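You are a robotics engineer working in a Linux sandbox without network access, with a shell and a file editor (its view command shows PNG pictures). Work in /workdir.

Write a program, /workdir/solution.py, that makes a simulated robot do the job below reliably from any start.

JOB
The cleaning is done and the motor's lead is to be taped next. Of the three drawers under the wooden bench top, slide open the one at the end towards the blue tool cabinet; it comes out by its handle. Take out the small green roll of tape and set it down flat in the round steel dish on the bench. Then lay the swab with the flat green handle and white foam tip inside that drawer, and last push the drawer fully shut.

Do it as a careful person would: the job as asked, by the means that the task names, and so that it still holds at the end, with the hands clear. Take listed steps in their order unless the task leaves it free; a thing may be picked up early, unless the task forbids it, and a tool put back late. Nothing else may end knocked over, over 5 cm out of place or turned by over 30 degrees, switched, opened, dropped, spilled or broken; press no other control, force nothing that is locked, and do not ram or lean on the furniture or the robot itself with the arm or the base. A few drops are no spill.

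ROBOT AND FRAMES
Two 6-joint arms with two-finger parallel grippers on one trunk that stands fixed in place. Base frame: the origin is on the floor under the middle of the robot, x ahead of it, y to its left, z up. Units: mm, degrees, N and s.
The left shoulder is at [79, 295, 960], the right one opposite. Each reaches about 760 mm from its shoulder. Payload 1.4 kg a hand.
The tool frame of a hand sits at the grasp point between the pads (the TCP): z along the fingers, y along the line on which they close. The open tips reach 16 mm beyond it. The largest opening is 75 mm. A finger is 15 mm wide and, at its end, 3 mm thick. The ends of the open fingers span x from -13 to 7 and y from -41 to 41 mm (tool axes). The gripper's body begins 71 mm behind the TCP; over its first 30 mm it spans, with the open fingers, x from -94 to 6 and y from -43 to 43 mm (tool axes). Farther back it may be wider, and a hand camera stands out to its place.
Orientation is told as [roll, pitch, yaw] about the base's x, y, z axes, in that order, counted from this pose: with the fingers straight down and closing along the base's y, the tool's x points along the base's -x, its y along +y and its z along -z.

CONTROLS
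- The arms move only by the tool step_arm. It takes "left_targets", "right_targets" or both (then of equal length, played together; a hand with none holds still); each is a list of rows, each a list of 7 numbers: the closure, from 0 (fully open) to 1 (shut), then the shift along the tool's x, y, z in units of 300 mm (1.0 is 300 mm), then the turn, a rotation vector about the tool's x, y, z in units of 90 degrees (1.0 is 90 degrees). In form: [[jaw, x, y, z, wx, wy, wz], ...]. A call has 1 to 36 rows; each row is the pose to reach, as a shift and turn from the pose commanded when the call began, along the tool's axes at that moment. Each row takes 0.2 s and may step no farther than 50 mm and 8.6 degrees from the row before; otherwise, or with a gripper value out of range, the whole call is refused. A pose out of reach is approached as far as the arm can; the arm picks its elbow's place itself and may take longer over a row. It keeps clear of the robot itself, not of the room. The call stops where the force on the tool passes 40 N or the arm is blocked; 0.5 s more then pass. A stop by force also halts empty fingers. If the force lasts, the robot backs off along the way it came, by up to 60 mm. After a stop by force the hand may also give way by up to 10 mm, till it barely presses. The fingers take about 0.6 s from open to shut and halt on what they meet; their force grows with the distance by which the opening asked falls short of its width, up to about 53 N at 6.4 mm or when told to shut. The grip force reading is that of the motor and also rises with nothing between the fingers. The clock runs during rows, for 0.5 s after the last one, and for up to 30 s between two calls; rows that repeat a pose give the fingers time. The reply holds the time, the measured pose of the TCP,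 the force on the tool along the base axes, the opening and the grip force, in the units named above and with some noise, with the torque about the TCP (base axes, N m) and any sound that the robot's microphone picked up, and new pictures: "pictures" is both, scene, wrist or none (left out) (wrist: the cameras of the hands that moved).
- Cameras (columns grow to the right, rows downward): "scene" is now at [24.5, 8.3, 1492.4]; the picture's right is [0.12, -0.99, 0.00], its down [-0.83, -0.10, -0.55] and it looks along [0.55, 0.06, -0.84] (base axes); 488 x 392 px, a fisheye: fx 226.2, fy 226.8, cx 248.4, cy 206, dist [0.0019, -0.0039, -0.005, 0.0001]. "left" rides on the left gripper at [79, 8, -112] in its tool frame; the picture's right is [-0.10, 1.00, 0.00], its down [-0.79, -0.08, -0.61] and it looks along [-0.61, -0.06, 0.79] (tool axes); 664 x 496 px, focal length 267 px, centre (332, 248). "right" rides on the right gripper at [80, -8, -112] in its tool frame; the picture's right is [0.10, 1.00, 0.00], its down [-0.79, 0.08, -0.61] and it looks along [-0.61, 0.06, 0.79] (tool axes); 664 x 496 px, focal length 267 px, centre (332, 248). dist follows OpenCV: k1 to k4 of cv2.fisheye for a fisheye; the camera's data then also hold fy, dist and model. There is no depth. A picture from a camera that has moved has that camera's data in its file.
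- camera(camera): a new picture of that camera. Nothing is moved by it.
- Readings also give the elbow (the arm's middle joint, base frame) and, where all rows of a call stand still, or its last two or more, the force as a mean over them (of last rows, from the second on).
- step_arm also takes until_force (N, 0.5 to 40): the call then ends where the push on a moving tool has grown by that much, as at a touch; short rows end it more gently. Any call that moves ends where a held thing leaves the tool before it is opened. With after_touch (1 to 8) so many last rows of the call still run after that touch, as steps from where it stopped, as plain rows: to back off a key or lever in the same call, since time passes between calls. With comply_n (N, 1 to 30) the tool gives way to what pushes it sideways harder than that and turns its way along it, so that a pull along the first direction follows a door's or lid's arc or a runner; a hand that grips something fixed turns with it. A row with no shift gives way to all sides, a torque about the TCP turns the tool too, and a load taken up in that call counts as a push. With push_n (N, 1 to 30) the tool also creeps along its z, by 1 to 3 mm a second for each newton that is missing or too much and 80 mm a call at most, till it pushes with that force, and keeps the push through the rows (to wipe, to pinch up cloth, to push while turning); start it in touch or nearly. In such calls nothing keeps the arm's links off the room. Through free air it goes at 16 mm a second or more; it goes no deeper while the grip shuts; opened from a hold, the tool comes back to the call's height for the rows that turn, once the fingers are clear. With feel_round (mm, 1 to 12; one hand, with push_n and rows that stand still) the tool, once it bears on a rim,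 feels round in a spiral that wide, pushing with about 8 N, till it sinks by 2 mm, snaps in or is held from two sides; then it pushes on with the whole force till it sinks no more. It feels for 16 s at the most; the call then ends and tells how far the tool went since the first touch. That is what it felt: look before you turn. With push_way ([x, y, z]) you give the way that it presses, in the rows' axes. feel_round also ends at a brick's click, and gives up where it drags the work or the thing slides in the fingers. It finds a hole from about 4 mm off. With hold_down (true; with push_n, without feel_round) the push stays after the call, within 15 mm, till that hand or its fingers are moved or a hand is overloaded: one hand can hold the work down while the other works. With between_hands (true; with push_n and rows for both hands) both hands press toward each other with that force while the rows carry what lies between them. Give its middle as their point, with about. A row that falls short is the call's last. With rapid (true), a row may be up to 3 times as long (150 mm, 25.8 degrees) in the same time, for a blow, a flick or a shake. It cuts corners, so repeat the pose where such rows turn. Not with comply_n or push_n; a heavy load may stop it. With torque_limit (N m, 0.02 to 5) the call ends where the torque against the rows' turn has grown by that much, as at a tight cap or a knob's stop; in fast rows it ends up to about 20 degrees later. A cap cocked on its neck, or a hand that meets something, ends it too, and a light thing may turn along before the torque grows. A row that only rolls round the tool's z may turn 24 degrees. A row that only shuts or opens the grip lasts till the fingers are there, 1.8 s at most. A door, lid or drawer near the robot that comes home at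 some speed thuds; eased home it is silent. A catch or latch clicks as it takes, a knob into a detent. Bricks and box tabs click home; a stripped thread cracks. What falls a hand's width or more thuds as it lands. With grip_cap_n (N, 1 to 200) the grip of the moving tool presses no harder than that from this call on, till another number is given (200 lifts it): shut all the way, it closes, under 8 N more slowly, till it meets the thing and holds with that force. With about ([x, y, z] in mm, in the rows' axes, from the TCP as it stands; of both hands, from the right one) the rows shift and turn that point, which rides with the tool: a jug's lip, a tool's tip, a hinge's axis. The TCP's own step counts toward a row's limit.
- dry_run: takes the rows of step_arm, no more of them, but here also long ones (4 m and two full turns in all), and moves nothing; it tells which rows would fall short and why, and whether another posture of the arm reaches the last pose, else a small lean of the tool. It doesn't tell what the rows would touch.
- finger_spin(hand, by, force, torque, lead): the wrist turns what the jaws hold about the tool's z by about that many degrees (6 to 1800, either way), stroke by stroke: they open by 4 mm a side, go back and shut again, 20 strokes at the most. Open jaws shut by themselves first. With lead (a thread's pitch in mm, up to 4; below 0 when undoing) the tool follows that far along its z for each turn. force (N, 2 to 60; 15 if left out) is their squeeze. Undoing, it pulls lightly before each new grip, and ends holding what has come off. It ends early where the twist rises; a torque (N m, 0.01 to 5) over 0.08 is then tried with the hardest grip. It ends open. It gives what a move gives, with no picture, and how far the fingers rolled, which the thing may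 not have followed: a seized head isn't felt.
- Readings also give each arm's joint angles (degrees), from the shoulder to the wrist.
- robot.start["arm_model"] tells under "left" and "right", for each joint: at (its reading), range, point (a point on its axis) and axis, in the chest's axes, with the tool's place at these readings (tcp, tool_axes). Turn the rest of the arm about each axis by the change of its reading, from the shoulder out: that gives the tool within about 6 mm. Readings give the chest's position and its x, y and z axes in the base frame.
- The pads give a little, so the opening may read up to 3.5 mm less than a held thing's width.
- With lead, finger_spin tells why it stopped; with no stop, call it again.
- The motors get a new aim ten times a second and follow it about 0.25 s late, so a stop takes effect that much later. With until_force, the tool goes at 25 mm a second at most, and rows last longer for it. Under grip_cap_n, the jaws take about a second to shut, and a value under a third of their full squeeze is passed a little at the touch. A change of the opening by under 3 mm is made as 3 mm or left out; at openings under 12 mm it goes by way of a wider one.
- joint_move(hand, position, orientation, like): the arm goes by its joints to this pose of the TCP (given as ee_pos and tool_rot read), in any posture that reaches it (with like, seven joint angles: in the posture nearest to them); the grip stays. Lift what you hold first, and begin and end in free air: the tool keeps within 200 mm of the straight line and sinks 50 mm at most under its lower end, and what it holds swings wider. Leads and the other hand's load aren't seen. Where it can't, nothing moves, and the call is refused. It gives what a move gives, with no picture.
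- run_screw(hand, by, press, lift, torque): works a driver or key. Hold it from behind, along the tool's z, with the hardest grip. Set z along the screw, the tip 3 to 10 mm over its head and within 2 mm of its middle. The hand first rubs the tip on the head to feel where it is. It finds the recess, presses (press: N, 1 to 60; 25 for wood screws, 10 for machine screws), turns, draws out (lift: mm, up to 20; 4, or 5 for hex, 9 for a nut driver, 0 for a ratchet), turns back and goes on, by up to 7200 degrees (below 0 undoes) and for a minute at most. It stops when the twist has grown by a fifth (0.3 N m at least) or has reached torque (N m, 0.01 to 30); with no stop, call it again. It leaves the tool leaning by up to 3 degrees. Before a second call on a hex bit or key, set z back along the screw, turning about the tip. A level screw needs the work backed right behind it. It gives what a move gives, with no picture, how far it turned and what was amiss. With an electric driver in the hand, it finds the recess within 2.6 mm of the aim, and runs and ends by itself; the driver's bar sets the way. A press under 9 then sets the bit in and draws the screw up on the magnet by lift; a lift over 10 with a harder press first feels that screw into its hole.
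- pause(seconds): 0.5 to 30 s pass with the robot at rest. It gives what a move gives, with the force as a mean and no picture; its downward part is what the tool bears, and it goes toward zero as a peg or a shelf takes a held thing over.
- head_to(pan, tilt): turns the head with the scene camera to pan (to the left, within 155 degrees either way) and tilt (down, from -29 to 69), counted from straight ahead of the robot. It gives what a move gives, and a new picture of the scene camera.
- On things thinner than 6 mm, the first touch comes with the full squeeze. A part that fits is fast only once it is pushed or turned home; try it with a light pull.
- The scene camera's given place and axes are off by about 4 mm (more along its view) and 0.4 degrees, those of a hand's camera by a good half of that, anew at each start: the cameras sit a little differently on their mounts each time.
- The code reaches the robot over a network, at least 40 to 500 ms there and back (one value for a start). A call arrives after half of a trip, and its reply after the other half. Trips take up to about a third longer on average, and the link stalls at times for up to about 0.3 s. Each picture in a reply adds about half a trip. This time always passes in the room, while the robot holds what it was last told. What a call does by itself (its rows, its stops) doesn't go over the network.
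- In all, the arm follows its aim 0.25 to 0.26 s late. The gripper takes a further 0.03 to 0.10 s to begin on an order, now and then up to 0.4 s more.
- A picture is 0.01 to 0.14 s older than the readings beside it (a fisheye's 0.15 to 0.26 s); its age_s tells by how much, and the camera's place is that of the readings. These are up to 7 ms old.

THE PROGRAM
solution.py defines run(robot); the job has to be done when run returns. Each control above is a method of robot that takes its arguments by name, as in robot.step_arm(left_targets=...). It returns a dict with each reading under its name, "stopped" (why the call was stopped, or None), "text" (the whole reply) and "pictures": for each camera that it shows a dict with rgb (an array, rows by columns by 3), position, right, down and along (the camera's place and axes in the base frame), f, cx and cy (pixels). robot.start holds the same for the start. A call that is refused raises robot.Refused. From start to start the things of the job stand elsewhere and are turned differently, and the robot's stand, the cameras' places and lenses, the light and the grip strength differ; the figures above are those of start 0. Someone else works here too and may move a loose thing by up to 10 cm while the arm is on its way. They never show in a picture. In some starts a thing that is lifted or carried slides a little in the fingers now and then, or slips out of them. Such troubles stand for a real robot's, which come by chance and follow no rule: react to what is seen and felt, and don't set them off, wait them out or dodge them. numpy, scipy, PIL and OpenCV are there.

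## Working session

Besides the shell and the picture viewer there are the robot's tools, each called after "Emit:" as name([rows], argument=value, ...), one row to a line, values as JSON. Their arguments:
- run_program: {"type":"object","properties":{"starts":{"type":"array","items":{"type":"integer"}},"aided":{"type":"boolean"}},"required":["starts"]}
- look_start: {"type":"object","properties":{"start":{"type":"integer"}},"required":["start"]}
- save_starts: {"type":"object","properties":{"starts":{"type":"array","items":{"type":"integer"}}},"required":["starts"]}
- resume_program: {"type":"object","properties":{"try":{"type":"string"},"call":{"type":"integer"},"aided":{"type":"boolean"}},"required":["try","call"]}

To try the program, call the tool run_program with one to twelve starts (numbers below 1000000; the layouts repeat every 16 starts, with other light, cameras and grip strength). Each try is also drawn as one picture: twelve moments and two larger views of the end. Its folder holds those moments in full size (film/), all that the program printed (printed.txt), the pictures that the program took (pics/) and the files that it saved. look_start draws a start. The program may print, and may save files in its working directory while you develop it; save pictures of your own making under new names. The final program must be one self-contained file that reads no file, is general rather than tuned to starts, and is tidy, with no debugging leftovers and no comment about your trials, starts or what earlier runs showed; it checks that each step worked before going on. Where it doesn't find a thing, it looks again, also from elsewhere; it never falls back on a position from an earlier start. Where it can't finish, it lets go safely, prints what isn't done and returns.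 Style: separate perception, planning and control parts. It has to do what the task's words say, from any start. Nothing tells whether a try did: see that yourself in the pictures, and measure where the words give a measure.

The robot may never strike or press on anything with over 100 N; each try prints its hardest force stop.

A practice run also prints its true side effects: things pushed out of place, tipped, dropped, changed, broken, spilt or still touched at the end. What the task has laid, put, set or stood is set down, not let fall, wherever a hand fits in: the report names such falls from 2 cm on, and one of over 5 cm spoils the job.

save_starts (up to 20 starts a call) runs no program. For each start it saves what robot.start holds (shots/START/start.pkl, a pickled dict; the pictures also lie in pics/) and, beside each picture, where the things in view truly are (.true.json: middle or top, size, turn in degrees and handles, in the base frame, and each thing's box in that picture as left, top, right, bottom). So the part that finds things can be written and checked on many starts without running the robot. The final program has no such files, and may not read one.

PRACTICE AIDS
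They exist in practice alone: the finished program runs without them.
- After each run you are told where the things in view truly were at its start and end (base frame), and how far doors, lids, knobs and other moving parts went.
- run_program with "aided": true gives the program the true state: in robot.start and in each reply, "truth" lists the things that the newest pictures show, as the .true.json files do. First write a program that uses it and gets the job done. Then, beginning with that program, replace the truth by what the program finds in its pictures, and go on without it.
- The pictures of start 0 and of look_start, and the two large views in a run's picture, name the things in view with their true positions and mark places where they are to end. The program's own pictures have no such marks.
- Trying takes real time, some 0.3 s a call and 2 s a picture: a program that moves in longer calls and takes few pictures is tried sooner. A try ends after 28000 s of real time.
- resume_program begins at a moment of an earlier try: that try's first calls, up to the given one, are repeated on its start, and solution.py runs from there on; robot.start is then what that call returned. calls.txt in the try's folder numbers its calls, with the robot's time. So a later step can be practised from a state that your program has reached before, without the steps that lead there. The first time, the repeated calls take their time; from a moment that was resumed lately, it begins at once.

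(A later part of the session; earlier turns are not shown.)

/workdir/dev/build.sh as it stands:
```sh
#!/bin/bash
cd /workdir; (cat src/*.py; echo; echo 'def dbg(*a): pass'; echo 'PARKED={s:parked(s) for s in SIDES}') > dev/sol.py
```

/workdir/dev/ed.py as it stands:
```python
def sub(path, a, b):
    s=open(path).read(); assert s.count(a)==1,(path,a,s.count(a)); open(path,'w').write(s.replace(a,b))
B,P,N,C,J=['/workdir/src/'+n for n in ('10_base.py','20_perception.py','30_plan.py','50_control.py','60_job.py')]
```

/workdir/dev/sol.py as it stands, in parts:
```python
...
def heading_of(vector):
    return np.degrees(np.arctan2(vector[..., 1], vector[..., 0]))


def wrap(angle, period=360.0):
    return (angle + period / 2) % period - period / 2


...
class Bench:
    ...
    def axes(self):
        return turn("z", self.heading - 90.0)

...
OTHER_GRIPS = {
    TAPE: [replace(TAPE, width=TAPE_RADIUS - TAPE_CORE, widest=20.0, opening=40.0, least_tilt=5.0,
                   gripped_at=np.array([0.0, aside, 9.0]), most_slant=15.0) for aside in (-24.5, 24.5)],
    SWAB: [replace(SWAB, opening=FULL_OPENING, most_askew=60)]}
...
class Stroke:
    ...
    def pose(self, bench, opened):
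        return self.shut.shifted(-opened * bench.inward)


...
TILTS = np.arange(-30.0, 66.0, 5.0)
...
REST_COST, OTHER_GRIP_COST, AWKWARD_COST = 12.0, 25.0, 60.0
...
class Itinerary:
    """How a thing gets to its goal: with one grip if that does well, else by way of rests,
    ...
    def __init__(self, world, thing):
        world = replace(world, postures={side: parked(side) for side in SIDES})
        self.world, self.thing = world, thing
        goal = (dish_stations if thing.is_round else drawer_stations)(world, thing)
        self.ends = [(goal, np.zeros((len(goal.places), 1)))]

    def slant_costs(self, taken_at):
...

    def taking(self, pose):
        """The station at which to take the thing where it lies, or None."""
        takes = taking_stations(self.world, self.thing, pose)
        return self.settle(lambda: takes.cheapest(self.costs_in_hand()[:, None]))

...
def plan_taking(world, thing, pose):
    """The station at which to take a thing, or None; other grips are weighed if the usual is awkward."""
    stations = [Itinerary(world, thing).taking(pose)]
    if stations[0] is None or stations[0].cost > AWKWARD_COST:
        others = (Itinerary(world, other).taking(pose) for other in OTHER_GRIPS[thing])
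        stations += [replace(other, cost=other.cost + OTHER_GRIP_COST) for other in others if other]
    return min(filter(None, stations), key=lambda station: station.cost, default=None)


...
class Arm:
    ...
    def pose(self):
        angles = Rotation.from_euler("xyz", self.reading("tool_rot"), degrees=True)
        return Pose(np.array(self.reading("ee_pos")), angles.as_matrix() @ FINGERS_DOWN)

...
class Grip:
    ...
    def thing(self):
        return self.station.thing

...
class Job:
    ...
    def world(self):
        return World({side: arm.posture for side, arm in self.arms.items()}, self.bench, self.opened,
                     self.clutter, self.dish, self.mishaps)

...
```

```bash
tail -48 /tmp/bash_jobs.1000/7e0e3454bc56/stdout; cat /tmp/bash_jobs.1000/7e0e3454bc56/stderr; ps aux --sort=-%cpu | head -5
```

```text
0 l310.0
    tape: [l t30 r584 z684 roll9 room37 hov70/34 a25 f13 > l t40 r633 z818 roll4 room26 hov70/70] c14 (g9) 1s
    swab: [l t30 r405 z817 roll53 room122 hov70/27 a59 f40 > l t30 r594 z684 roll9 room26 hov70/27] c8 (g3) 16s  shut l0.0
1 l310.0
    tape: [l t25 r271 z685 roll-80 room69 hov70/34 a18 f8 > l t50 r689 z817 roll-4 room9 hov70/66] c42 (g26) 11s
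    swab: [l t5 r468 z817 roll-39 room40 hov70/27 a74 f40 > l t5 r293 z684 roll0 room99 hov70/27] c4 (g1) 13s  shut l0.0
2 l290.0
    tape: [r t20 r506 z685 roll-43 room62 hov70/34 a18 f13 > r t45 r656 z818 roll-5 room23 hov70/70] c27 (g12) 1s
    swab: [r t15 r520 z817 roll-26 room25 hov70/27 a76 f40 > r t15 r519 z685 roll31 room36 hov70/27] c6 (g2) 17s  shut l0.0
3 r310.0
    tape: [l t40 r651 z684 roll-0 room10 hov70/34 a7 f9 > l t35 r599 z819 roll-5 room39 hov70/70] c28 (g7) 1s
    swab: [l t35 r376 z817 roll61 room109 hov70/27 a47 f40 > l t35 r621 z684 roll15 room16 hov70/27] c13 (g2) 17s  shut r0.0
4 l310.0
    tape: [l t35 r605 z684 roll-4 room36 hov70/34 a19 f14 > l t55 r698 z821 roll-0 room17 hov70/58] c47 (g36) 12s
    swab: [l t50 r654 z815 roll-25 room22 hov70/27 a20 f40 > l t45 r624 z683 roll36 room20 hov70/27] c28 (g3) 14s  shut l0.0
5 l310.0
    tape: [r t25 r520 z685 roll-70 room38 hov90/34 a7 f4 > r t40 r628 z818 roll-0 room31 hov70/70] c30 (g9) 1s
    swab: [r t5 r423 z817 roll-32 room68 hov70/27 a71 f40 > r t5 r492 z684 roll29 room24 hov70/27] c7 (g1) 19s  shut l0.0
6 l310.0
    tape: [l t-5 r480 z686 roll-63 room29 hov110/34 a23 f17 > l t0 r358 z820 roll5 room73 hov110/110] c7 (g3) 4s
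    swab: [l t10 r316 z817 roll26 room107 hov70/27 a50 f40 > l t10 r507 z685 roll-3 room29 hov70/27] c5 (g2) 8s  shut l0.0
7 l310.0
    tape: (c76.20682309533441 slide r328.0) [OTHER r t35 r569 z684 roll44 room22 hov70/34 a25 f29 > OTHER r t35 r508 z684 roll72 room37 hov70/34] c63 [l t40 r618 z684 roll32 room19 hov110/34 a7 f5 > l t40 r635 z818 roll-9 room22 hov70/70] c30 (g10) 71s
    swab: [l t20 r527 z817 roll-44 room31 hov70/27 a73 f40 > l t20 r635 z689 roll86 room28 hov70/27] c24 (g6) 9s  shut l0.0
8 l270.0
    tape: [r t0 r404 z686 roll53 room106 hov70/34 a24 f14 > r t-10 r508 z819 roll-99 room35 hov70/34] c70 [r t50 r508 z815 roll-28 room114 hov70/34 a26 f23 > r t60 r712 z833 roll-4 room17 hov70/42] c51 (g44) 57s
    swab: [r t0 r469 z817 roll-78 room40 hov70/27 a73 f40 > r t0 r442 z684 roll7 room49 hov70/27] c4 (g2) 18s  shut l0.0
9 r310.0
    tape: [r t35 r543 z684 roll37 room74 hov70/34 a19 f17 > r t45 r658 z816 roll-1 room22 hov70/34] c53 [l t45 r498 z816 roll-2 room121 hov70/34 a27 f12 > l t50 r678 z817 roll15 room11 hov70/66] c29 (g24) 12s
    swab: [l t5 r469 z817 roll18 room36 hov70/27 a75 f40 > l t5 r459 z817 roll-56 room48 hov70/27] c35 [r t45 r659 z816 roll2 room21 hov70/27 a67 f40 > r t40 r578 z684 roll30 room61 hov70/27] c18 (g4) 25s  shut r0.0
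10 l310.0
    tape: [l t50 r666 z682 roll-5 room25 hov70/34 a10 f8 > l t50 r682 z817 roll13 room9 hov70/66] c38 (g26) 6s
    swab: [l t40 r558 z816 roll66 room22 hov70/27 a35 f40 > l t35 r594 z684 roll9 room46 hov70/27] c17 (g3) 14s  shut l0.0
11 l290.0
    tape: [r t-5 r415 z686 roll33 room68 hov110/110 a21 f3 > r t0 r440 z818 roll5 room35 hov70/34] c44 [r t45 r440 z816 roll5 room90 hov70/34 a31 f40 > r t45 r648 z818 roll-1 room31 hov70/70] c16 (g12) 13s
    swab: [r t35 r620 z817 roll-8 room17 hov70/27 a47 f40 > r t30 r519 z684 roll31 room90 hov70/27] c29 (g2) 15s  shut l0.0
12 l290.0
    tape: [r t20 r502 z685 roll-81 room41 hov70/34 a18 f9 > r t40 r640 z818 roll-1 room19 hov70/70] c22 (g10) 1s
    swab: [r t30 r505 z817 roll-19 room104 hov70/27 a59 f40 > r t30 r586 z684 roll34 room20 hov70/27] c10 (g1) 17s  shut l0.0
13 l310.0
    tape: [r t20 r512 z685 roll-28 room63 hov70/34 a18 f15 > r t30 r595 z819 roll2 room21 hov70/70] c12 (g5) 2s
    swab: [r t5 r431 z817 roll-51 room64 hov70/27 a71 f40 > r t5 r492 z684 roll29 room24 hov70/27] c7 (g1) 19s  shut l0.0
14 l290.0
    tape: [r t25 r453 z685 roll-85 room62 hov70/34 a7 f6 > r t45 r671 z818 roll-2 room9 hov70/70] c41 (g19) 5s
    swab: [r t15 r509 z817 roll-26 room36 hov70/27 a75 f40 > r t15 r519 z685 roll31 room36 hov70/27] c6 (g2) 17s  shut l0.0
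15 l310.0
    tape: [r t-5 r403 z686 roll13 room70 hov70/34 a26 f14 > r t-5 r374 z819 roll-5 room54 hov70/34] c65 [r t50 r374 z815 roll-5 room47 hov70/34 a26 f40 > r t60 r714 z833 roll0 room16 hov70/42] c50 (g44) 81s
    swab: [r t20 r531 z817 roll-36 room30 hov70/27 a76 f40 > r t20 r482 z685 roll-1 room97 hov70/27] c8 (g2) 19s  shut l0.0
USER       PID %CPU %MEM    VSZ   RSS TTY      STAT START   TIME COMMAND
root     12435  1.1  0.0      0     0 ?        I    20:21   2:02 [kdamond.0]
root         1  0.6  0.3  69980 15432 ?        S<Ll 08:12   6:12 /process_api --firecracker-init --addr 0.0.0.0:2024 --max-ws-buffer-size 32768 --block-local-connections --log-vsock-port 5002 --control-vsock-port 5001 --listen-vsock-port 2024 --tcp-readiness-only --auth-required
root        43  0.0  0.0      0     0 ?        SN   08:12   0:26 [khugepaged]
```

```bash
cd /workdir/dev; cat > e3.py <<'E'
from ed import *
sub(N,'''    """The station at which to take a thing, or None; other grips are weighed if the usual is awkward."""
    stations = [Itinerary(world, thing).taking(pose)]
    if stations[0] is None or stations[0].cost > AWKWARD_COST:
        others = (Itinerary(world, other).taking(pose) for other in OTHER_GRIPS[thing])
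        stations += [replace(other, cost=other.cost + OTHER_GRIP_COST) for other in others if other]
    return min(filter(None, stations), key=lambda station: station.cost, default=None)
''','''    """The station at which to take a thing, or None. Another grip has to be clearly better."""
    best = Itinerary(world, thing).taking(pose)
    for other in OTHER_GRIPS[thing]:
        limit = best.cost - OTHER_GRIP_COST if best else np.inf
        station = limit > 0 and Itinerary(world, other).taking(pose, limit)
        if station and station.cost < limit:
            best = replace(station, cost=station.cost + OTHER_GRIP_COST)
    return best
''')
sub(N,'''    def taking(self, pose):
        """The station at which to take the thing where it lies, or None."""
        takes = taking_stations(self.world, self.thing, pose)
''','''    def taking(self, pose, limit=np.inf):
        """The station at which to take the thing; None if there is none, or surely none under a cost."""
        takes = taking_stations(self.world, self.thing, pose)
        if takes.cost.min() + self.goal.cost.min() >= limit:
            return None
''')
sub(N,'''        goal = (dish_stations if thing.is_round else drawer_stations)(world, thing)
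        self.ends = [(goal, np.zeros((len(goal.places), 1)))]
''','''        self.goal = (dish_stations if thing.is_round else drawer_stations)(world, thing)
        self.ends = [(self.goal, np.zeros((len(self.goal.places), 1)))]
''')
E
python3 e3.py; cat > force_other.py <<'E'

OTHER_GRIP_COST=-150.0
_ts=taking_stations
def taking_stations(world,thing,pose):
    st=_ts(world,thing,pose)
    if not thing.is_round and thing.most_askew>40 and not world.mishaps:
        askew=np.abs(wrap(st.headings-heading_of(pose.axes[:,0]),180.0))
        st.cost[:,askew<(55 if int(abs(pose.position[0]))%3 else 45)]+=200
        st.cost[:,:,TILTS<40]+=40
    return st
E
cat > devsol.sh <<'E'
#!/bin/bash
cd /workdir; dev/build.sh; cat src/*.py dev/spy.py "$@" dev/harness.py > solution.py
E
sed -i 's/f.{x.side} t{x.tilt}/f'"'"'{x.thing.gripped_at[1]}\/{x.thing.opening} {x.side} t{x.tilt}/' spy.py; grep -n "x.side" spy.py | cut -c1-150; ./devsol.sh dev/force_other.py; python3 lint.py sol.py; cat show.sh
```

```text
5:    print(*[f'{x.thing.gripped_at[1]}/{x.thing.opening} {x.side} t{x.tilt} h{heading_of(x.tool.axes[:,1])-90:.0f} {x.tool.position} hov{x.hover} pee
unused run
unused PARKED
undefined []
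blank runs 1 trailing 0
#!/bin/bash
# usage: show.sh run [from] [to]   (truth lines only where they change)
f=/workdir/runs/$1/dbg.txt
awk -v a=${2:-0} -v b=${3:-9999} '/^#/{n=substr($1,2)+0} /^     T/{k=$2 $3; if($2=="drawer")k="d"; if(last[k]==$0)next; last[k]=$0} n>=a&&n<=b' $f | sed "s/{'grip_cap_n': 30.0}/CAP/; s/(the readings are from.*//; s/joint_move.*/joint_move/; s/, / /g; s/insulating //; s/steel parts //; s/foam //" | cut -c1-200
```

Emit:
run_program(starts=[16,18,20,21,23,27], aided=true)

```text
start 16: the program ran to its end; ended at 340 s after 136 calls; force stops 0; side effects: none; picture: runs/034_start16/film.png
truly, at the start (base frame, mm): right bench drawer middle [750.0, 254.0, 691.0], slid to 0.0 (shut 0.0, open 330.0); steel parts dish middle [691.0, 347.0, 813.0], turned 125.0 degrees; foam swab middle [439.0, 443.0, 806.0], turned -30.0 degrees
truly, at the end (base frame, mm): right bench drawer middle [750.0, 254.0, 691.0], slid to -0.0 (shut 0.0, open 330.0); insulating tape middle [694.0, 351.0, 813.0], turned 108.0 degrees; steel parts dish middle [692.0, 347.0, 813.0], turned 125.0 degrees
truly, parts that move: right bench drawer slides from 0 (shut) to 330 (open) mm: 0 at the start, 0 to 293.8 on the way, -0 at the end; middle bench drawer slides from 0 (shut) to 330 (open) mm: 0 at the start, 0 to 0 on the way, 0 at the end; left bench drawer slides from 0 (shut) to 330 (open) mm: 0 at the start, 0 to 0 on the way, 0 at the end
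Done: the tape is in the dish, and the swab is in the shut drawer.

start 18: the program ran to its end; ended at 357 s after 126 calls; force stops 0; side effects: none; picture: runs/034_start18/film.png
truly, at the start (base frame, mm): right bench drawer middle [678.0, -114.0, 691.0], slid to 0.0 (shut 0.0, open 330.0); steel parts dish middle [660.0, -36.0, 813.0], turned -147.0 degrees; foam swab middle [565.0, -174.0, 806.0], turned 41.0 degrees
truly, at the end (base frame, mm): right bench drawer middle [678.0, -114.0, 691.0], slid to -0.0 (shut 0.0, open 330.0); insulating tape middle [652.0, -41.0, 813.0], turned -69.0 degrees; steel parts dish middle [660.0, -36.0, 813.0], turned -147.0 degrees
truly, parts that move: right bench drawer slides from 0 (shut) to 330 (open) mm: 0 at the start, 0 to 302.9 on the way, -0 at the end; middle bench drawer slides from 0 (shut) to 330 (open) mm: 0 at the start, 0 to 0 on the way, 0 at the end
Done: the tape is in the dish, and the swab is in the shut drawer.

start 20: the program ran to its end; ended at 421 s after 155 calls; force stops 0; side effects: none; picture: runs/034_start20/film.png
truly, at the start (base frame, mm): right bench drawer middle [750.0, 254.0, 691.0], slid to 0.0 (shut 0.0, open 330.0); steel parts dish middle [744.0, 482.0, 813.0], turned -162.0 degrees; foam swab middle [708.0, 209.0, 806.0], turned 34.0 degrees; middle bench drawer middle [452.0, 551.0, 691.0], slid to 0.0 (shut 0.0, open 330.0); star screwdriver middle [566.0, 615.0, 813.0], turned 45.0 degrees; sponge middle [378.0, 873.0, 816.0]
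truly, at the end (base frame, mm): right bench drawer middle [750.0, 254.0, 691.0], slid to -0.0 (shut 0.0, open 330.0); insulating tape middle [736.0, 484.0, 813.0], turned -56.0 degrees; steel parts dish middle [744.0, 482.0, 813.0], turned -162.0 degrees
truly, parts that move: right bench drawer slides from 0 (shut) to 330 (open) mm: 0 at the start, 0 to 292 on the way, -0 at the end; middle bench drawer slides from 0 (shut) to 330 (open) mm: 0 at the start, 0 to 0 on the way, 0 at the end; left bench drawer slides from 0 (shut) to 330 (open) mm: 0 at the start, 0 to 0 on the way, 0 at the end
Done: the tape is in the dish, and the swab is in the shut drawer.

start 21: the program ran to its end; ended at 366 s after 122 calls; force stops 0; side effects: none; picture: runs/034_start21/film.png
truly, at the start (base frame, mm): right bench drawer middle [607.0, -43.0, 691.0], slid to 0.0 (shut 0.0, open 330.0); steel parts dish middle [668.0, -143.0, 813.0], turned 52.0 degrees; foam swab middle [466.0, -181.0, 806.0], turned -129.0 degrees; felt oiler middle [533.0, -284.0, 807.0], turned -132.0 degrees; new belt clip middle [675.0, -414.0, 810.0], turned -135.0 degrees
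truly, at the end (base frame, mm): right bench drawer middle [607.0, -43.0, 691.0], slid to -0.0 (shut 0.0, open 330.0); insulating tape middle [671.0, -146.0, 813.0], turned 32.0 degrees; steel parts dish middle [668.0, -143.0, 813.0], turned 52.0 degrees
truly, parts that move: right bench drawer slides from 0 (shut) to 330 (open) mm: 0 at the start, 0 to 303.3 on the way, -0 at the end; middle bench drawer slides from 0 (shut) to 330 (open) mm: 0 at the start, 0 to 0 on the way, 0 at the end; spray bottle trigger turns from 0 (shut) to 20 (open) degrees: -0 at the start, -0 to -0 on the way, -0 at the end
Done: the tape is in the dish, and the swab is in the shut drawer.

start 23: the program ran to its end; ended at 429 s after 176 calls; force stops 0; side effects: none; picture: runs/034_start23/film.png
truly, at the start (base frame, mm): right bench drawer middle [821.0, 183.0, 691.0], slid to 0.0 (shut 0.0, open 330.0); steel parts dish middle [693.0, 357.0, 813.0], turned 142.0 degrees; foam swab middle [573.0, 418.0, 806.0], turned -123.0 degrees; middle bench drawer middle [523.0, 481.0, 691.0], slid to 0.0 (shut 0.0, open 330.0)
truly, at the end (base frame, mm): right bench drawer middle [821.0, 183.0, 691.0], slid to -0.0 (shut 0.0, open 330.0); insulating tape middle [693.0, 354.0, 813.0], turned -26.0 degrees; steel parts dish middle [693.0, 357.0, 813.0], turned 142.0 degrees
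truly, parts that move: right bench drawer slides from 0 (shut) to 330 (open) mm: 0 at the start, 0 to 293.9 on the way, -0 at the end; middle bench drawer slides from 0 (shut) to 330 (open) mm: 0 at the start, 0 to 0 on the way, 0 at the end; motor pulley turns from 0 (shut) to 360 (open) degrees: -0 at the start, -0 to -0 on the way, -0 at the end; left bench drawer slides from 0 (shut) to 330 (open) mm: 0 at the start, 0 to 0 on the way, 0 at the end; volts dial turns from 0 (shut) to 240 (open) degrees: 0 at the start, 0 to 0 on the way, 0 at the end
Done: the tape is in the dish, and the swab is in the shut drawer.

start 27: the program ran to its end; ended at 560 s after 190 calls; force stops 0; side effects: none; picture: runs/034_start27/film.png
truly, at the start (base frame, mm): right bench drawer middle [678.0, -113.0, 691.0], slid to 0.0 (shut 0.0, open 330.0); steel parts dish middle [690.0, -147.0, 813.0], turned -177.0 degrees; foam swab middle [627.0, -16.0, 806.0], turned -133.0 degrees; felt oiler middle [624.0, -335.0, 807.0], turned -132.0 degrees
truly, at the end (base frame, mm): right bench drawer middle [678.0, -113.0, 691.0], slid to -0.0 (shut 0.0, open 330.0); insulating tape middle [689.0, -152.0, 813.0], turned -56.0 degrees; steel parts dish middle [690.0, -147.0, 813.0], turned -177.0 degrees
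truly, parts that move: right bench drawer slides from 0 (shut) to 330 (open) mm: 0 at the start, 0 to 282.2 on the way, -0 at the end; middle bench drawer slides from 0 (shut) to 330 (open) mm: 0 at the start, 0 to 0 on the way, 0 at the end
setback #107: the swab is not where it was
setback #121: the swab is not where it was
Done: the tape is in the dish, and the swab is in the shut drawer.
```

```bash
cd /workdir; for s in 16 18 20 21 23 27; do echo == $s; grep -E "^(TAKE|PUT|OFFSET|LOWERED|DISH|   LYING|SETBACK|LOCATED|CPU)|g=(2|3)[0-9].*CAP|CAP.*g=" runs/034_start$s/dbg.txt | cut -c1-190; grep grip_cap runs/034_start$s/dbg.txt | awk '{for(i=1;i<=NF;i++) if($i~/^o=/) printf "%s ",$i}'; echo; done
```

```text
== 16
LOCATED tape [542.8 -33.6 677. ] 0.0 [691.1 337.8 800. ]
TAKE -24.5/40.0 left t35.0 h-30 [550.6  -9.8 684.4] hov[ 0.  0. 70.] peek34 goal=False q=[-32.5  70.7  67.    7.4   1.4  -2.1]
OFFSET 1.07 [  7.  -24.6   5.4]
PUT -24.5/40.0 left t40.0 h0 [685.3 362.3 818.4] hov[-15.7   0.   70. ] peek70 goal=True q=[ 6.4 65.  48.  27.1 -4.1  4.9]
DISH (array([  0.7, -22.7,  11.9]), array([ 0.4, -4.9,  0.1])) (array([691.1, 345.7, 797.4]), array([ 1.7, -0. ,  1.2]))
DISH (array([  0.4, -22.9,  11.9]), array([ 1.4, -3. ,  1.9])) (array([690.7, 345.1, 797.9]), array([2.4, 0. , 1.1]))
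LOWERED 1.62
   LYING [ 4.3  5.3 13.7] 1.9
LOCATED swab [443.3 441.1 806. ] -29.8 [691.8 338.3 800. ]
TAKE 0.0/75.0 left t30.0 h-30 [438.5 443.8 816.9] hov[-10.6   6.1  70. ] peek27 goal=False q=[ 26.1  28.2 109.1  24.8 -24.5  52. ]
OFFSET -0.67 [ 0.2  1.  11.7]
PUT 1.5017111908356727e-14/44.0 left t30.0 h-60 [536.6 -45.8 684.4] hov[ 0.  0. 70.] peek27 goal=True q=[-34.1  79.3  46.2  27.1 -12.5  22.7]
LOWERED 1.49
LOCATED swab [543.  -46.1 673.5] -59.8 [691.7 338.1 800. ]
CPU 62.64
o=9.9 o=43.7 o=15.9 o=26.8 o=11.2 o=23.1 o=9.9 o=43.7 
== 18
LOCATED tape [387.9  82.3 677. ] 0.0 [643.3 -35.7 800. ]
TAKE -24.5/40.0 left t35.0 h-105 [412.9  81.  684.4] hov[ 0.  0. 70.] peek34 goal=False q=[-23.7  54.2 100.1  19.6 -34.5  79.4]
OFFSET -1.43 [  0.7 -28.1   6.6]
PUT -24.5/40.0 left t45.0 h-30 [640.9 -15.4 817.9] hov[-15.    8.7  70. ] peek70 goal=True q=[-28.3  72.   37.   26.1  -1.2   1.2]
DISH (array([  0.3, -22.9,  10.7]), array([-15.2,   3.7, 149.6])) (array([657.4, -37.5, 801.7]), array([ 1.7, -1.3,  1. ]))
DISH (array([  1. , -22.6,  10.2]), array([-20. ,   2.3, 150.4])) (array([658.1, -37.1, 801.1]), array([ 2.3, -1.5,  1.1]))
LOWERED 2.99
   LYING [-6.  -6.5 13.1] 1.06
LOCATED swab [ 559.2 -171.7  806. ] 40.66 [642.6 -36.6 800. ]
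TAKE 0.0/75.0 right t15.0 h41 [ 557.  -173.5  817.2] hov[-4.8 -4.1 70. ] peek27 goal=False q=[ 14.3  58.7  53.3  54.5   6.6 -25.6]
OFFSET 0.58 [-1.9 -0.  12.8]
PUT -1.3506185291975833e-14/44.0 right t15.0 h16 [399.5  79.3 685.3] hov[ 0.  0. 70.] peek27 goal=True q=[48.2 70.7 60.8 35.7 -8.  31.7]
LOWERED -0.04
LOCATED swab [396.2  83.8 673.5] 15.66 [641.9 -37.2 800. ]
CPU 95.09
o=9.9 o=43.8 o=16.0 o=26.9 o=11.4 o=23.2 o=9.6 o=44.3 
== 20
LOCATED tape [568.3 -39.2 677. ] 0.0 [745.7 483.9 800. ]
TAKE -24.5/40.0 left t35.0 h-15 [569.6 -14.2 684.4] hov[ 0.  0. 70.] peek34 goal=False q=[-33.4  76.4  54.5  15.6  10.5 -15.3]
OFFSET -1.72 [  4.5 -23.7   3.9]
PUT -24.5/40.0 left t35.0 h0 [555.  293.8 816.9] hov[-14.1   0.   70. ] peek34 goal=False q=[-0.8 36.9 98.5  9.6  0.5 -0.7]
LOWERED 1.63
LOCATED tape [573.1 272.8 809.5] 0.0 [746.8 483.5 800. ]
TAKE 24.5/40.0 left t50.0 h0 [566.2 248.3 815.3] hov[-18.8   0.   70. ] peek34 goal=False q=[ -7.2  34.8 112.4 -16.9   5.5  -4.7]
OFFSET -1.62 [ 1.4 26.5  4.9]
PUT 24.5/40.0 left t55.0 h0 [729.7 456.5 821.1] hov[-20.1   0.   70. ] peek58 goal=True q=[ 15.6  72.6  41.   12.4 -12.8   9.1]
DISH (array([ 2.3, 21.9,  8.5]), array([  0.1, -12. ,   0.6])) (array([741.2, 484.8, 805.5]), array([-0.8, -1.8,  0.3]))
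DISH (array([ 2.1, 22.3,  8.9]), array([ -0.4, -11.8,   0.4])) (array([741.9, 485. , 804.7]), array([-0.5, -1.7,  0.3]))
LOWERED 3.16
   LYING [-6.3  3.6 13.8] 1.59
LOCATED swab [712.4 211.6 806. ] 35.2 [748.9 484.7 800. ]
TAKE 0.0/75.0 left t45.0 h11 [704.8 210.1 815.6] hov[-17.   -3.4  70. ] peek27 goal=False q=[-10.8  70.7  39.7  26.8  15.3 -15.9]
OFFSET -2.71 [1.  0.5 8.9]
PUT 6.332809073382936e-15/44.0 left t40.0 h-75 [559.9 -45.6 683.6] hov[ 0.  0. 70.] peek27 goal=True q=[-29.8  82.2  43.2  23.9 -27.1  37.5]
LOWERED 8.81
LOCATED swab [572.3 -54.9 673.5] -74.8 [749.2 484.2 800. ]
CPU 106.74
o=10.1 o=43.9 o=16.2 o=26.9 o=21.2 o=29.0 o=11.1 o=23.1 o=9.9 o=43.9 
== 21
LOCATED tape [252.4 183.8 677. ] 0.0 [ 657.1 -140.7  800. ]
TAKE 24.5/40.0 right t35.0 h90 [276.9 178.6 684.4] hov[ 0.  0. 70.] peek34 goal=False q=[ 62.6  61.8  86.3   0.   15.3 -23. ]
OFFSET -0.46 [ 4.5 27.5  5.3]
PUT 24.5/40.0 right t35.0 h0 [ 651.9 -165.2  818.9] hov[-14.1   0.   70. ] peek70 goal=True q=[14.2 64.2 47.1 34.5 -8.1 11.7]
DISH (array([-0.2, 23.5, 13.1]), array([  -0.1,    1.4, -179.7])) (array([ 667.5, -146. ,  800.3]), array([ 0.8,  0.7, -1. ]))
DISH (array([ 0.4, 22.6, 11.9]), array([  1.5,  -3. , 178.2])) (array([ 667.3, -146.2,  799.7]), array([ 0.8, -0.3, -1.1]))
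LOWERED -1.82
   LYING [ 6.4 -1.2 12.4] 1.84
LOCATED swab [ 460.7 -179.1  806. ] -129.46 [ 658.4 -142.1  800. ]
TAKE 0.0/75.0 right t10.0 h51 [ 459.5 -180.6  817.1] hov[-2.7 -3.3 70. ] peek27 goal=False q=[ 17.7  39.4  88.3  43.9   5.4 -32.4]
OFFSET -0.4 [-0.8  0.4 11.1]
PUT 1.7094630442721733e-14/44.0 right t10.0 h46 [303.7 151.4 684.6] hov[ 0.  0. 70.] peek27 goal=True q=[61.2 77.7 46.4 46.3 -2.7 15.4]
LOWERED 5.17
LOCATED swab [303.2 161.9 673.5] -134.46 [ 658.4 -142.1  800. ]
CPU 77.2
o=8.7 o=43.9 o=17.7 o=28.4 o=11.2 o=23.1 o=9.2 o=43.9 
== 23
LOCATED tape [ 639.3 -147.2  677. ] 0.0 [691.6 355.9 800. ]
TAKE -24.5/40.0 right t30.0 h30 [ 623.1 -128.2  684.8] hov[  0.   0. 110.] peek110 goal=False q=[ 15.9  77.6  49.9  23.3   7.  -12.3]
OFFSET -1.73 [  5.2 -24.2   4.1]
PUT -24.5/40.0 right t30.0 h-30 [570.3 -70.8 684.8] hov[ 0.  0. 70.] peek34 goal=False q=[ 28.1  78.1  47.3  37.6 -25.1  54.3]
LOWERED 1.77
LOCATED tape [571.9 -93.9 677. ] 0.0 [692.1 355.  800. ]
TAKE -24.5/40.0 left t40.0 h-30 [579.1 -69.8 683.9] hov[ 0.  0. 70.] peek34 goal=False q=[-36.2  83.7  41.5  14.9   4.   -4.7]
OFFSET -0.07 [  5.8 -22.6   4.2]
PUT -24.5/40.0 left t40.0 h30 [674.8 373.3 818.4] hov[-13.6  -7.9  70. ] peek70 goal=True q=[  3.8  64.8  47.8  30.4  16.5 -20.6]
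DISH (array([  0.7, -22.8,  11.9]), array([ 1.4, -3.2, 29.4])) (array([692.9, 359.8, 799.5]), array([-1.6, -0.6,  0.6]))
DISH (array([  0.1, -22. ,  12.4]), array([-0.7, -2.9, 30.9])) (array([694. , 356.4, 798. ]), array([-1.1, -0.9,  0.2]))
LOWERED 0.89
   LYING [ 3.7 -0.1 12.3] 3.4
LOCATED swab [577.9 426.1 806. ] -125.2 [692.4 354.9 800. ]
TAKE 0.0/75.0 left t20.0 h55 [575.8 423.  817.2] hov[-4.8 -6.8 70. ] peek27 goal=False q=[ 12.3  60.2  50.6  54.2  13.4 -40.8]
OFFSET 0.8 [-0.5  0.2 13.3]
PUT -4.766966823050255e-15/44.0 left t15.0 h-120 [611.  -31.3 688.5] hov[ 0.  0. 70.] peek27 goal=True q=[-31.1  84.   39.7  26.1 -14.6  89.2]
LOWERED 1.74
LOCATED swab [627.7 -41.6 673.5] 59.8 [692.4 355.3 800. ]
CPU 78.64
o=10.0 o=43.9 o=16.4 o=26.9 o=18.2 o=28.1 o=11.3 o=23.2 o=9.8 o=43.9 
== 27
LOCATED tape [323.4  32.9 677. ] 0.0 [ 693.2 -141.9  800. ]
TAKE 24.5/40.0 right t20.0 h-225 [342.9  48.  685.5] hov[ 0.  0. 70.] peek34 goal=False q=[ 48.9  60.5  82.4  35.7  20.  -85.8]
OFFSET -2.58 [-1.1 27.4  6.6]
PUT 24.5/40.0 right t20.0 h15 [ 484.8 -171.7  818. ] hov[-8.1 -2.2 70. ] peek34 goal=False q=[16.9 36.6 93.8 29.6 -0.6  1.8]
LOWERED -0.46
LOCATED tape [ 498.  -148.3  809.5] 0.0 [ 692.8 -142.   800. ]
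TAKE 24.5/40.0 right t45.0 h15 [ 498.2 -173.6  815.9] hov[-16.7  -4.5  70. ] peek34 goal=False q=[ 16.3  26.8 122.  -13.8  -1.    1. ]
OFFSET 0.93 [ 2.4 25.3  8.3]
PUT 24.5/40.0 right t45.0 h15 [ 693.  -167.3  817.9] hov[-16.7  -4.5  70. ] peek70 goal=True q=[11.4 65.8 49.3 20.   2.6 -2.6]
DISH (array([-0.4, 23.6, 14.9]), array([ -0.9, -10.3,  14.4])) (array([ 688.8, -148.5,  803.8]), array([ 1.5, -1. , -0.7]))
DISH (array([ 0.7, 22.6, 13.5]), array([-0.1, -9.1, 13.4])) (array([ 688.9, -148.5,  803.6]), array([ 1.6, -1.2, -0.7]))
LOWERED 0.09
   LYING [ 1.4 -3.5 13.4] 1.16
LOCATED swab [639.4 -11.1 806. ] -134.34 [ 695.7 -143.   800. ]
TAKE 0.0/75.0 right t45.0 h46 [634.  -16.6 815.6] hov[-12.1 -12.4  70. ] peek27 goal=False q=[ 23.3  66.1  48.6  22.5  15.6 -16.2]
SETBACK the swab is not where it was
LOCATED swab [694.9 -21.5 806. ] -129.34 [ 695.8 -143.1  800. ]
TAKE 0.0/75.0 right t50.0 h39 [678.8 -38.3 815. ] hov[-14.7 -11.7  70. ] peek27 goal=False q=[ 20.3  72.5  39.1  19.8  14.  -12.1]
SETBACK the swab is not where it was
LOCATED swab [695.2 -21.4 806. ] -129.34 [ 696. -143.  800.]
TAKE 0.0/75.0 right t50.0 h15 [677.5 -35.1 815. ] hov[-18.2  -4.7  70. ] peek27 goal=False q=[24.7 70.8 42.8 16.8 -7.7  6.5]
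OFFSET 0.06 [ 3.9 -0.3  9.6]
PUT -1.3034152079886964e-14/44.0 right t45.0 h16 [445.9  72.8 684.3] hov[ 0.  0. 70.] peek27 goal=True q=[ 49.1  62.1  91.8 -13.8 -22.9  25. ]
LOWERED -0.96
LOCATED swab [485.6  84.8 673.5] -164.34 [ 695.9 -142.9  800. ]
CPU 184.83
o=9.3 o=44.2 o=16.6 o=27.4 o=19.4 o=27.7 o=11.0 o=23.0 o=9.9 o=43.8 
```

```bash
cd /workdir; dev/show.sh 034_start27 92 135
```

```text
#92 t=220.7 r n=4 p=[685.7 -179.3 871.0] F=[-6.0 -0.4 -2.7] o=27.7 g=0.1   
     T tape [689.0 -152.0 813.0] -56.0 0
#93 t=222.3 r n=5 p=[666.3 -177.8 894.1] F=[12.1 2.6 -0.7] o=27.7 g=0.0   
#94 pause t=224.1 [-123.4 517.8 1003.6] [-0.4 -0.9 0.5] [666.1 -177.4 894.5] [7.0 1.3 0.6]
#95 camera {'camera': 'right'} 
   fit dish_outline 0.8 1.0 [-0.  -0.   0.2  0.1  0.2  0.2  0.   0.   0. ]
   fit tape_outline 0.53 0.72 [-0.  -0.2 -0.1  0.  -0.2  0.1  0.1 -0.1 -0. ]
   LYING [ 1.4 -3.5 13.4] 1.16
#96 t=239.2 r n=36 p=[23.7 -621.8 1030.0] F=[0.7 -4.5 3.3] o=27.7 g=0.1   
#97 t=241.4 r n=8 p=[-122.4 -520.6 1006.4] F=[1.0 0.1 -0.4] o=27.7 g=0.0   
#98 head_to {'pan': 1.2376836731592376 'tilt': 55.0} 
OPENED 280.69
LOCATED swab [639.4 -11.1 806. ] -134.34 [ 695.7 -143.   800. ]
TAKE 0.0/75.0 right t45.0 h46 [634.  -16.6 815.6] hov[-12.1 -12.4  70. ] peek27 goal=False q=[ 23.3  66.1  48.6  22.5  15.6 -16.2]
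#99 t=275.7 r n=22 p=[330.6 -212.2 1004.1] F=[2.1 0.0 2.1] o=75.0 g=0.0   
#100 t=278.9 r n=13 p=[610.4 -41.8 905.9] F=[-4.2 -0.6 -0.2] o=75.0 g=0.1   
#101 pause t=281.0 [-123.4 517.9 1003.4] [0.1 -0.9 0.3] [610.4 -41.8 905.9] [-5.0 -1.5 0.1]
#102 camera {'camera': 'right'} 
   fit swab_outline 0.51 0.86 [-0.2 -0.9  0.3 -1.1 -0.4 -0.4  0.   0.  -0.3]
SEEN swab [623.6 -13.6 810.8] -135.88 [-0.5 -3.2  1.2]
#103 t=284.0 r n=4 p=[605.4 -30.0 890.3] F=[6.7 2.4 0.0] o=75.0 g=0.2   
     T swab [682.0 -26.0 806.0] -132.0 1
#104 t=285.8 r n=6 p=[620.0 -17.3 852.9] F=[-7.4 -5.0 0.7] o=75.0 g=0.1   
#105 t=286.6 r n=1 p=[618.7 -18.2 844.9] F=[-9.3 -5.3 0.3] o=75.0 g=0.1   
#106 pause t=288.4 [-123.4 517.9 1003.4] [0.8 0.8 -0.9] [618.6 -17.8 845.0] [-3.2 -2.1 0.7]
#107 camera {'camera': 'right'} 
   fit swab_outline -1.0 0.0 [ 0.9 -0.7  2.3 -0.5 -0.4  0.3  0.   0.   3.2]
   fit swab_outline 0.05 0.18 [ 0.4 -1.  -0.5  0.7 -1.   1.2  0.6 -0.5  1. ]
SETBACK the swab is not where it was
#108 t=291.7 r n=6 p=[605.7 -31.5 888.2] F=[6.6 3.5 -1.5] o=75.0 g=0.2   
#109 t=300.9 r n=30 p=[-5.3 -603.1 1012.5] F=[0.5 0.2 -1.5] o=75.0 g=0.1   
#110 t=303.0 r n=7 p=[-122.2 -518.9 1002.8] F=[2.7 3.6 -2.4] o=75.0 g=0.2   
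#111 head_to {'pan': 1.2376836731592376 'tilt': 55.0} 
OPENED 280.69
LOCATED swab [694.9 -21.5 806. ] -129.34 [ 695.8 -143.1  800. ]
TAKE 0.0/75.0 right t50.0 h39 [678.8 -38.3 815. ] hov[-14.7 -11.7  70. ] peek27 goal=False q=[ 20.3  72.5  39.1  19.8  14.  -12.1]
#112 t=332.8 r n=22 p=[329.6 -206.0 1003.7] F=[2.7 0.6 3.5] o=75.0 g=0.0   
#113 t=336.2 r n=14 p=[667.6 -47.7 908.3] F=[-9.2 -2.9 -1.5] o=75.0 g=0.1   
#114 pause t=338.0 [-123.3 518.0 1003.3] [0.0 0.5 0.5] [667.7 -47.7 908.5] [-8.8 -1.8 -0.6]
#115 camera {'camera': 'right'} 
   fit swab_outline 0.47 0.8 [ 1.5  0.3 -0.3 -1.3 -0.9 -0.5  0.   0.  -0.6]
SEEN swab [681.8 -35.1 813.3] -132.59 [ 5.4  0.9 -1.1]
#116 t=343.1 r n=12 p=[649.8 -63.7 889.5] F=[8.5 2.5 1.1] o=75.0 g=0.1   
#117 t=345.1 r n=7 p=[665.4 -48.9 855.0] F=[-8.4 -3.8 1.7] o=75.0 g=0.0   
#118 t=346.0 r n=1 p=[666.6 -53.1 848.6] F=[-6.5 -1.0 2.1] o=75.0 g=0.1   
#119 t=347.0 r n=2 p=[663.1 -51.1 847.5] F=[12.7 4.3 -2.0] o=75.0 g=0.1   
#120 pause t=348.8 [-123.3 518.0 1003.3] [-0.4 -0.5 0.0] [662.7 -50.8 846.7] [6.6 1.5 -1.1]
#121 camera {'camera': 'right'} 
   fit swab_outline 0.07 0.21 [ 1.2 -1.1  0.2  0.2  0.8  0.5  0.   0.  -0.5]
   fit swab_outline 0.05 0.15 [ 0.2 -0.2 -0.3 -0.3  0.5  0.3  0.2 -0.2 -1.4]
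SETBACK the swab is not where it was
#122 t=353.1 r n=6 p=[650.3 -63.1 892.9] F=[8.1 2.5 -0.5] o=75.0 g=0.1   
#123 t=362.8 r n=31 p=[-34.7 -587.1 1015.0] F=[2.2 3.0 -3.1] o=75.0 g=0.0   
#124 t=364.6 r n=6 p=[-121.9 -519.0 1003.2] F=[1.5 -0.1 -0.6] o=75.0 g=0.1   
#125 head_to {'pan': 1.2376836731592376 'tilt': 55.0} 
OPENED 280.69
LOCATED swab [695.2 -21.4 806. ] -129.34 [ 696. -143.  800.]
TAKE 0.0/75.0 right t50.0 h15 [677.5 -35.1 815. ] hov[-18.2  -4.7  70. ] peek27 goal=False q=[24.7 70.8 42.8 16.8 -7.7  6.5]
#126 t=396.4 r n=22 p=[331.4 -213.0 1005.3] F=[-2.0 -0.9 -0.7] o=75.0 g=0.1   
#127 t=400.0 r n=15 p=[664.1 -38.6 909.2] F=[3.2 0.5 2.5] o=75.0 g=0.1   
#128 pause t=401.8 [-123.1 518.2 1003.1] [-0.6 -0.5 0.3] [664.0 -38.6 908.9] [-0.8 -0.7 1.0]
#129 camera {'camera': 'right'} 
   fit swab_outline 0.6 0.93 [ 0.5 -0.4 -0.2 -1.2 -0.  -0.3  0.   0.  -0.8]
SEEN swab [681.  -23.4 811.6] -133.35 [ 1.9 -1.4 -0.5]
#130 t=406.3 r n=9 p=[642.3 -39.9 888.1] F=[12.7 6.4 0.0] o=75.0 g=0.1   
#131 t=408.4 r n=7 p=[665.3 -35.4 853.1] F=[-9.8 -3.5 0.2] o=75.0 g=0.2   
#132 t=409.2 r n=1 p=[663.6 -35.8 848.5] F=[2.5 1.8 1.5] o=75.0 g=0.1   
#133 pause t=411.0 [-123.1 518.2 1003.1] [0.2 0.6 0.3] [663.6 -35.9 848.2] [1.9 1.2 1.3]
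#134 camera {'camera': 'right'} 
   fit swab_outline 0.44 0.75 [-0.1  0.1 -0.1  0.7 -0.1 -0.1  0.   0.   0.3]
SEEN swab [686.  -24.9 810.7] -132.45 [ 1.7 -1.3 -0.7]
#135 t=413.6 r n=3 p=[670.2 -38.1 846.7] F=[-7.9 -4.6 -0.2] o=75.0 g=0.2   
```

```bash
cd /workdir; ls runs/034_start27/pics | grep png | tail -12; cat dev/again.py; python3 - <<'E'
import cv2,glob,numpy as np
fs=sorted(glob.glob('/workdir/runs/034_start27/pics/*_right.png'))
fs=[f for f in fs if int(f.split('/')[-1].split('_')[0])>0]
print(fs)
ims=[cv2.imread(f) for f in fs[-8:-2]]
cv2.imwrite('/workdir/v.png',np.vstack([np.hstack(ims[:3]),np.hstack(ims[3:6])]))
E
```

```text
121_scene.png
126_right.png
131_right.png
136_scene.png
141_right.png
147_right.png
152_scene.png
157_right.png
162_right.png
194_scene.png
198_left.png
221_left.png
"""replays logged replies through a build and compares the calls"""
import sys,pickle,importlib.util,numpy as np,multiprocessing as mp
spec=importlib.util.spec_from_file_location('fin',sys.argv[1]);M=importlib.util.module_from_spec(spec);sys.modules['fin']=M;spec.loader.exec_module(M)
class Diverged(BaseException): pass
class Fake:
    class Refused(Exception): pass
    def __init__(s,L): s.L=L;s.start=L[0][2];s.i=0;s.worst=0
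    def __getattr__(s,name):
        def call(**kw):
            s.i+=1
            if s.i>=len(s.L): raise Diverged('past the end')
            t,k,r=s.L[s.i];k={a:b for a,b in k.items() if a!='n'}
            if t!=name or set(k)!=set(kw): raise Diverged(f'#{s.i} {t} {name}')
            for a in k:
                if isinstance(k[a],str): continue
                if np.shape(k[a])!=np.shape(kw[a]): raise Diverged(f'#{s.i} shape {a}')
                s.worst=max(s.worst,np.abs(np.subtract(k[a],kw[a],dtype=float)).max())
                if s.worst>0.01: raise Diverged(f'#{s.i} {a} {s.worst}')
            return r
        return call
def one(d):
    f=Fake(pickle.load(open(f'/workdir/runs/{d}/log.pkl','rb')))
    try: M.run(f);out='same'
    except Diverged as e: out=f'diverged {e}'
    print(d,out,f.i,len(f.L)-1,f.worst,flush=True)
if __name__=='__main__': mp.Pool(2).map(one,sys.argv[2:],1)
['/workdir/runs/034_start27/pics/039_right.png', '/workdir/runs/034_start27/pics/047_right.png', '/workdir/runs/034_start27/pics/081_right.png', '/workdir/runs/034_start27/pics/087_right.png', '/workdir/runs/034_start27/pics/102_right.png', '/workdir/runs/034_start27/pics/106_right.png', '/workdir/runs/034_start27/pics/117_right.png', '/workdir/runs/034_start27/pics/126_right.png', '/workdir/runs/034_start27/pics/131_right.png', '/workdir/runs/034_start27/pics/141_right.png', '/workdir/runs/034_start27/pics/147_right.png', '/workdir/runs/034_start27/pics/157_right.png', '/workdir/runs/034_start27/pics/162_right.png']
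```

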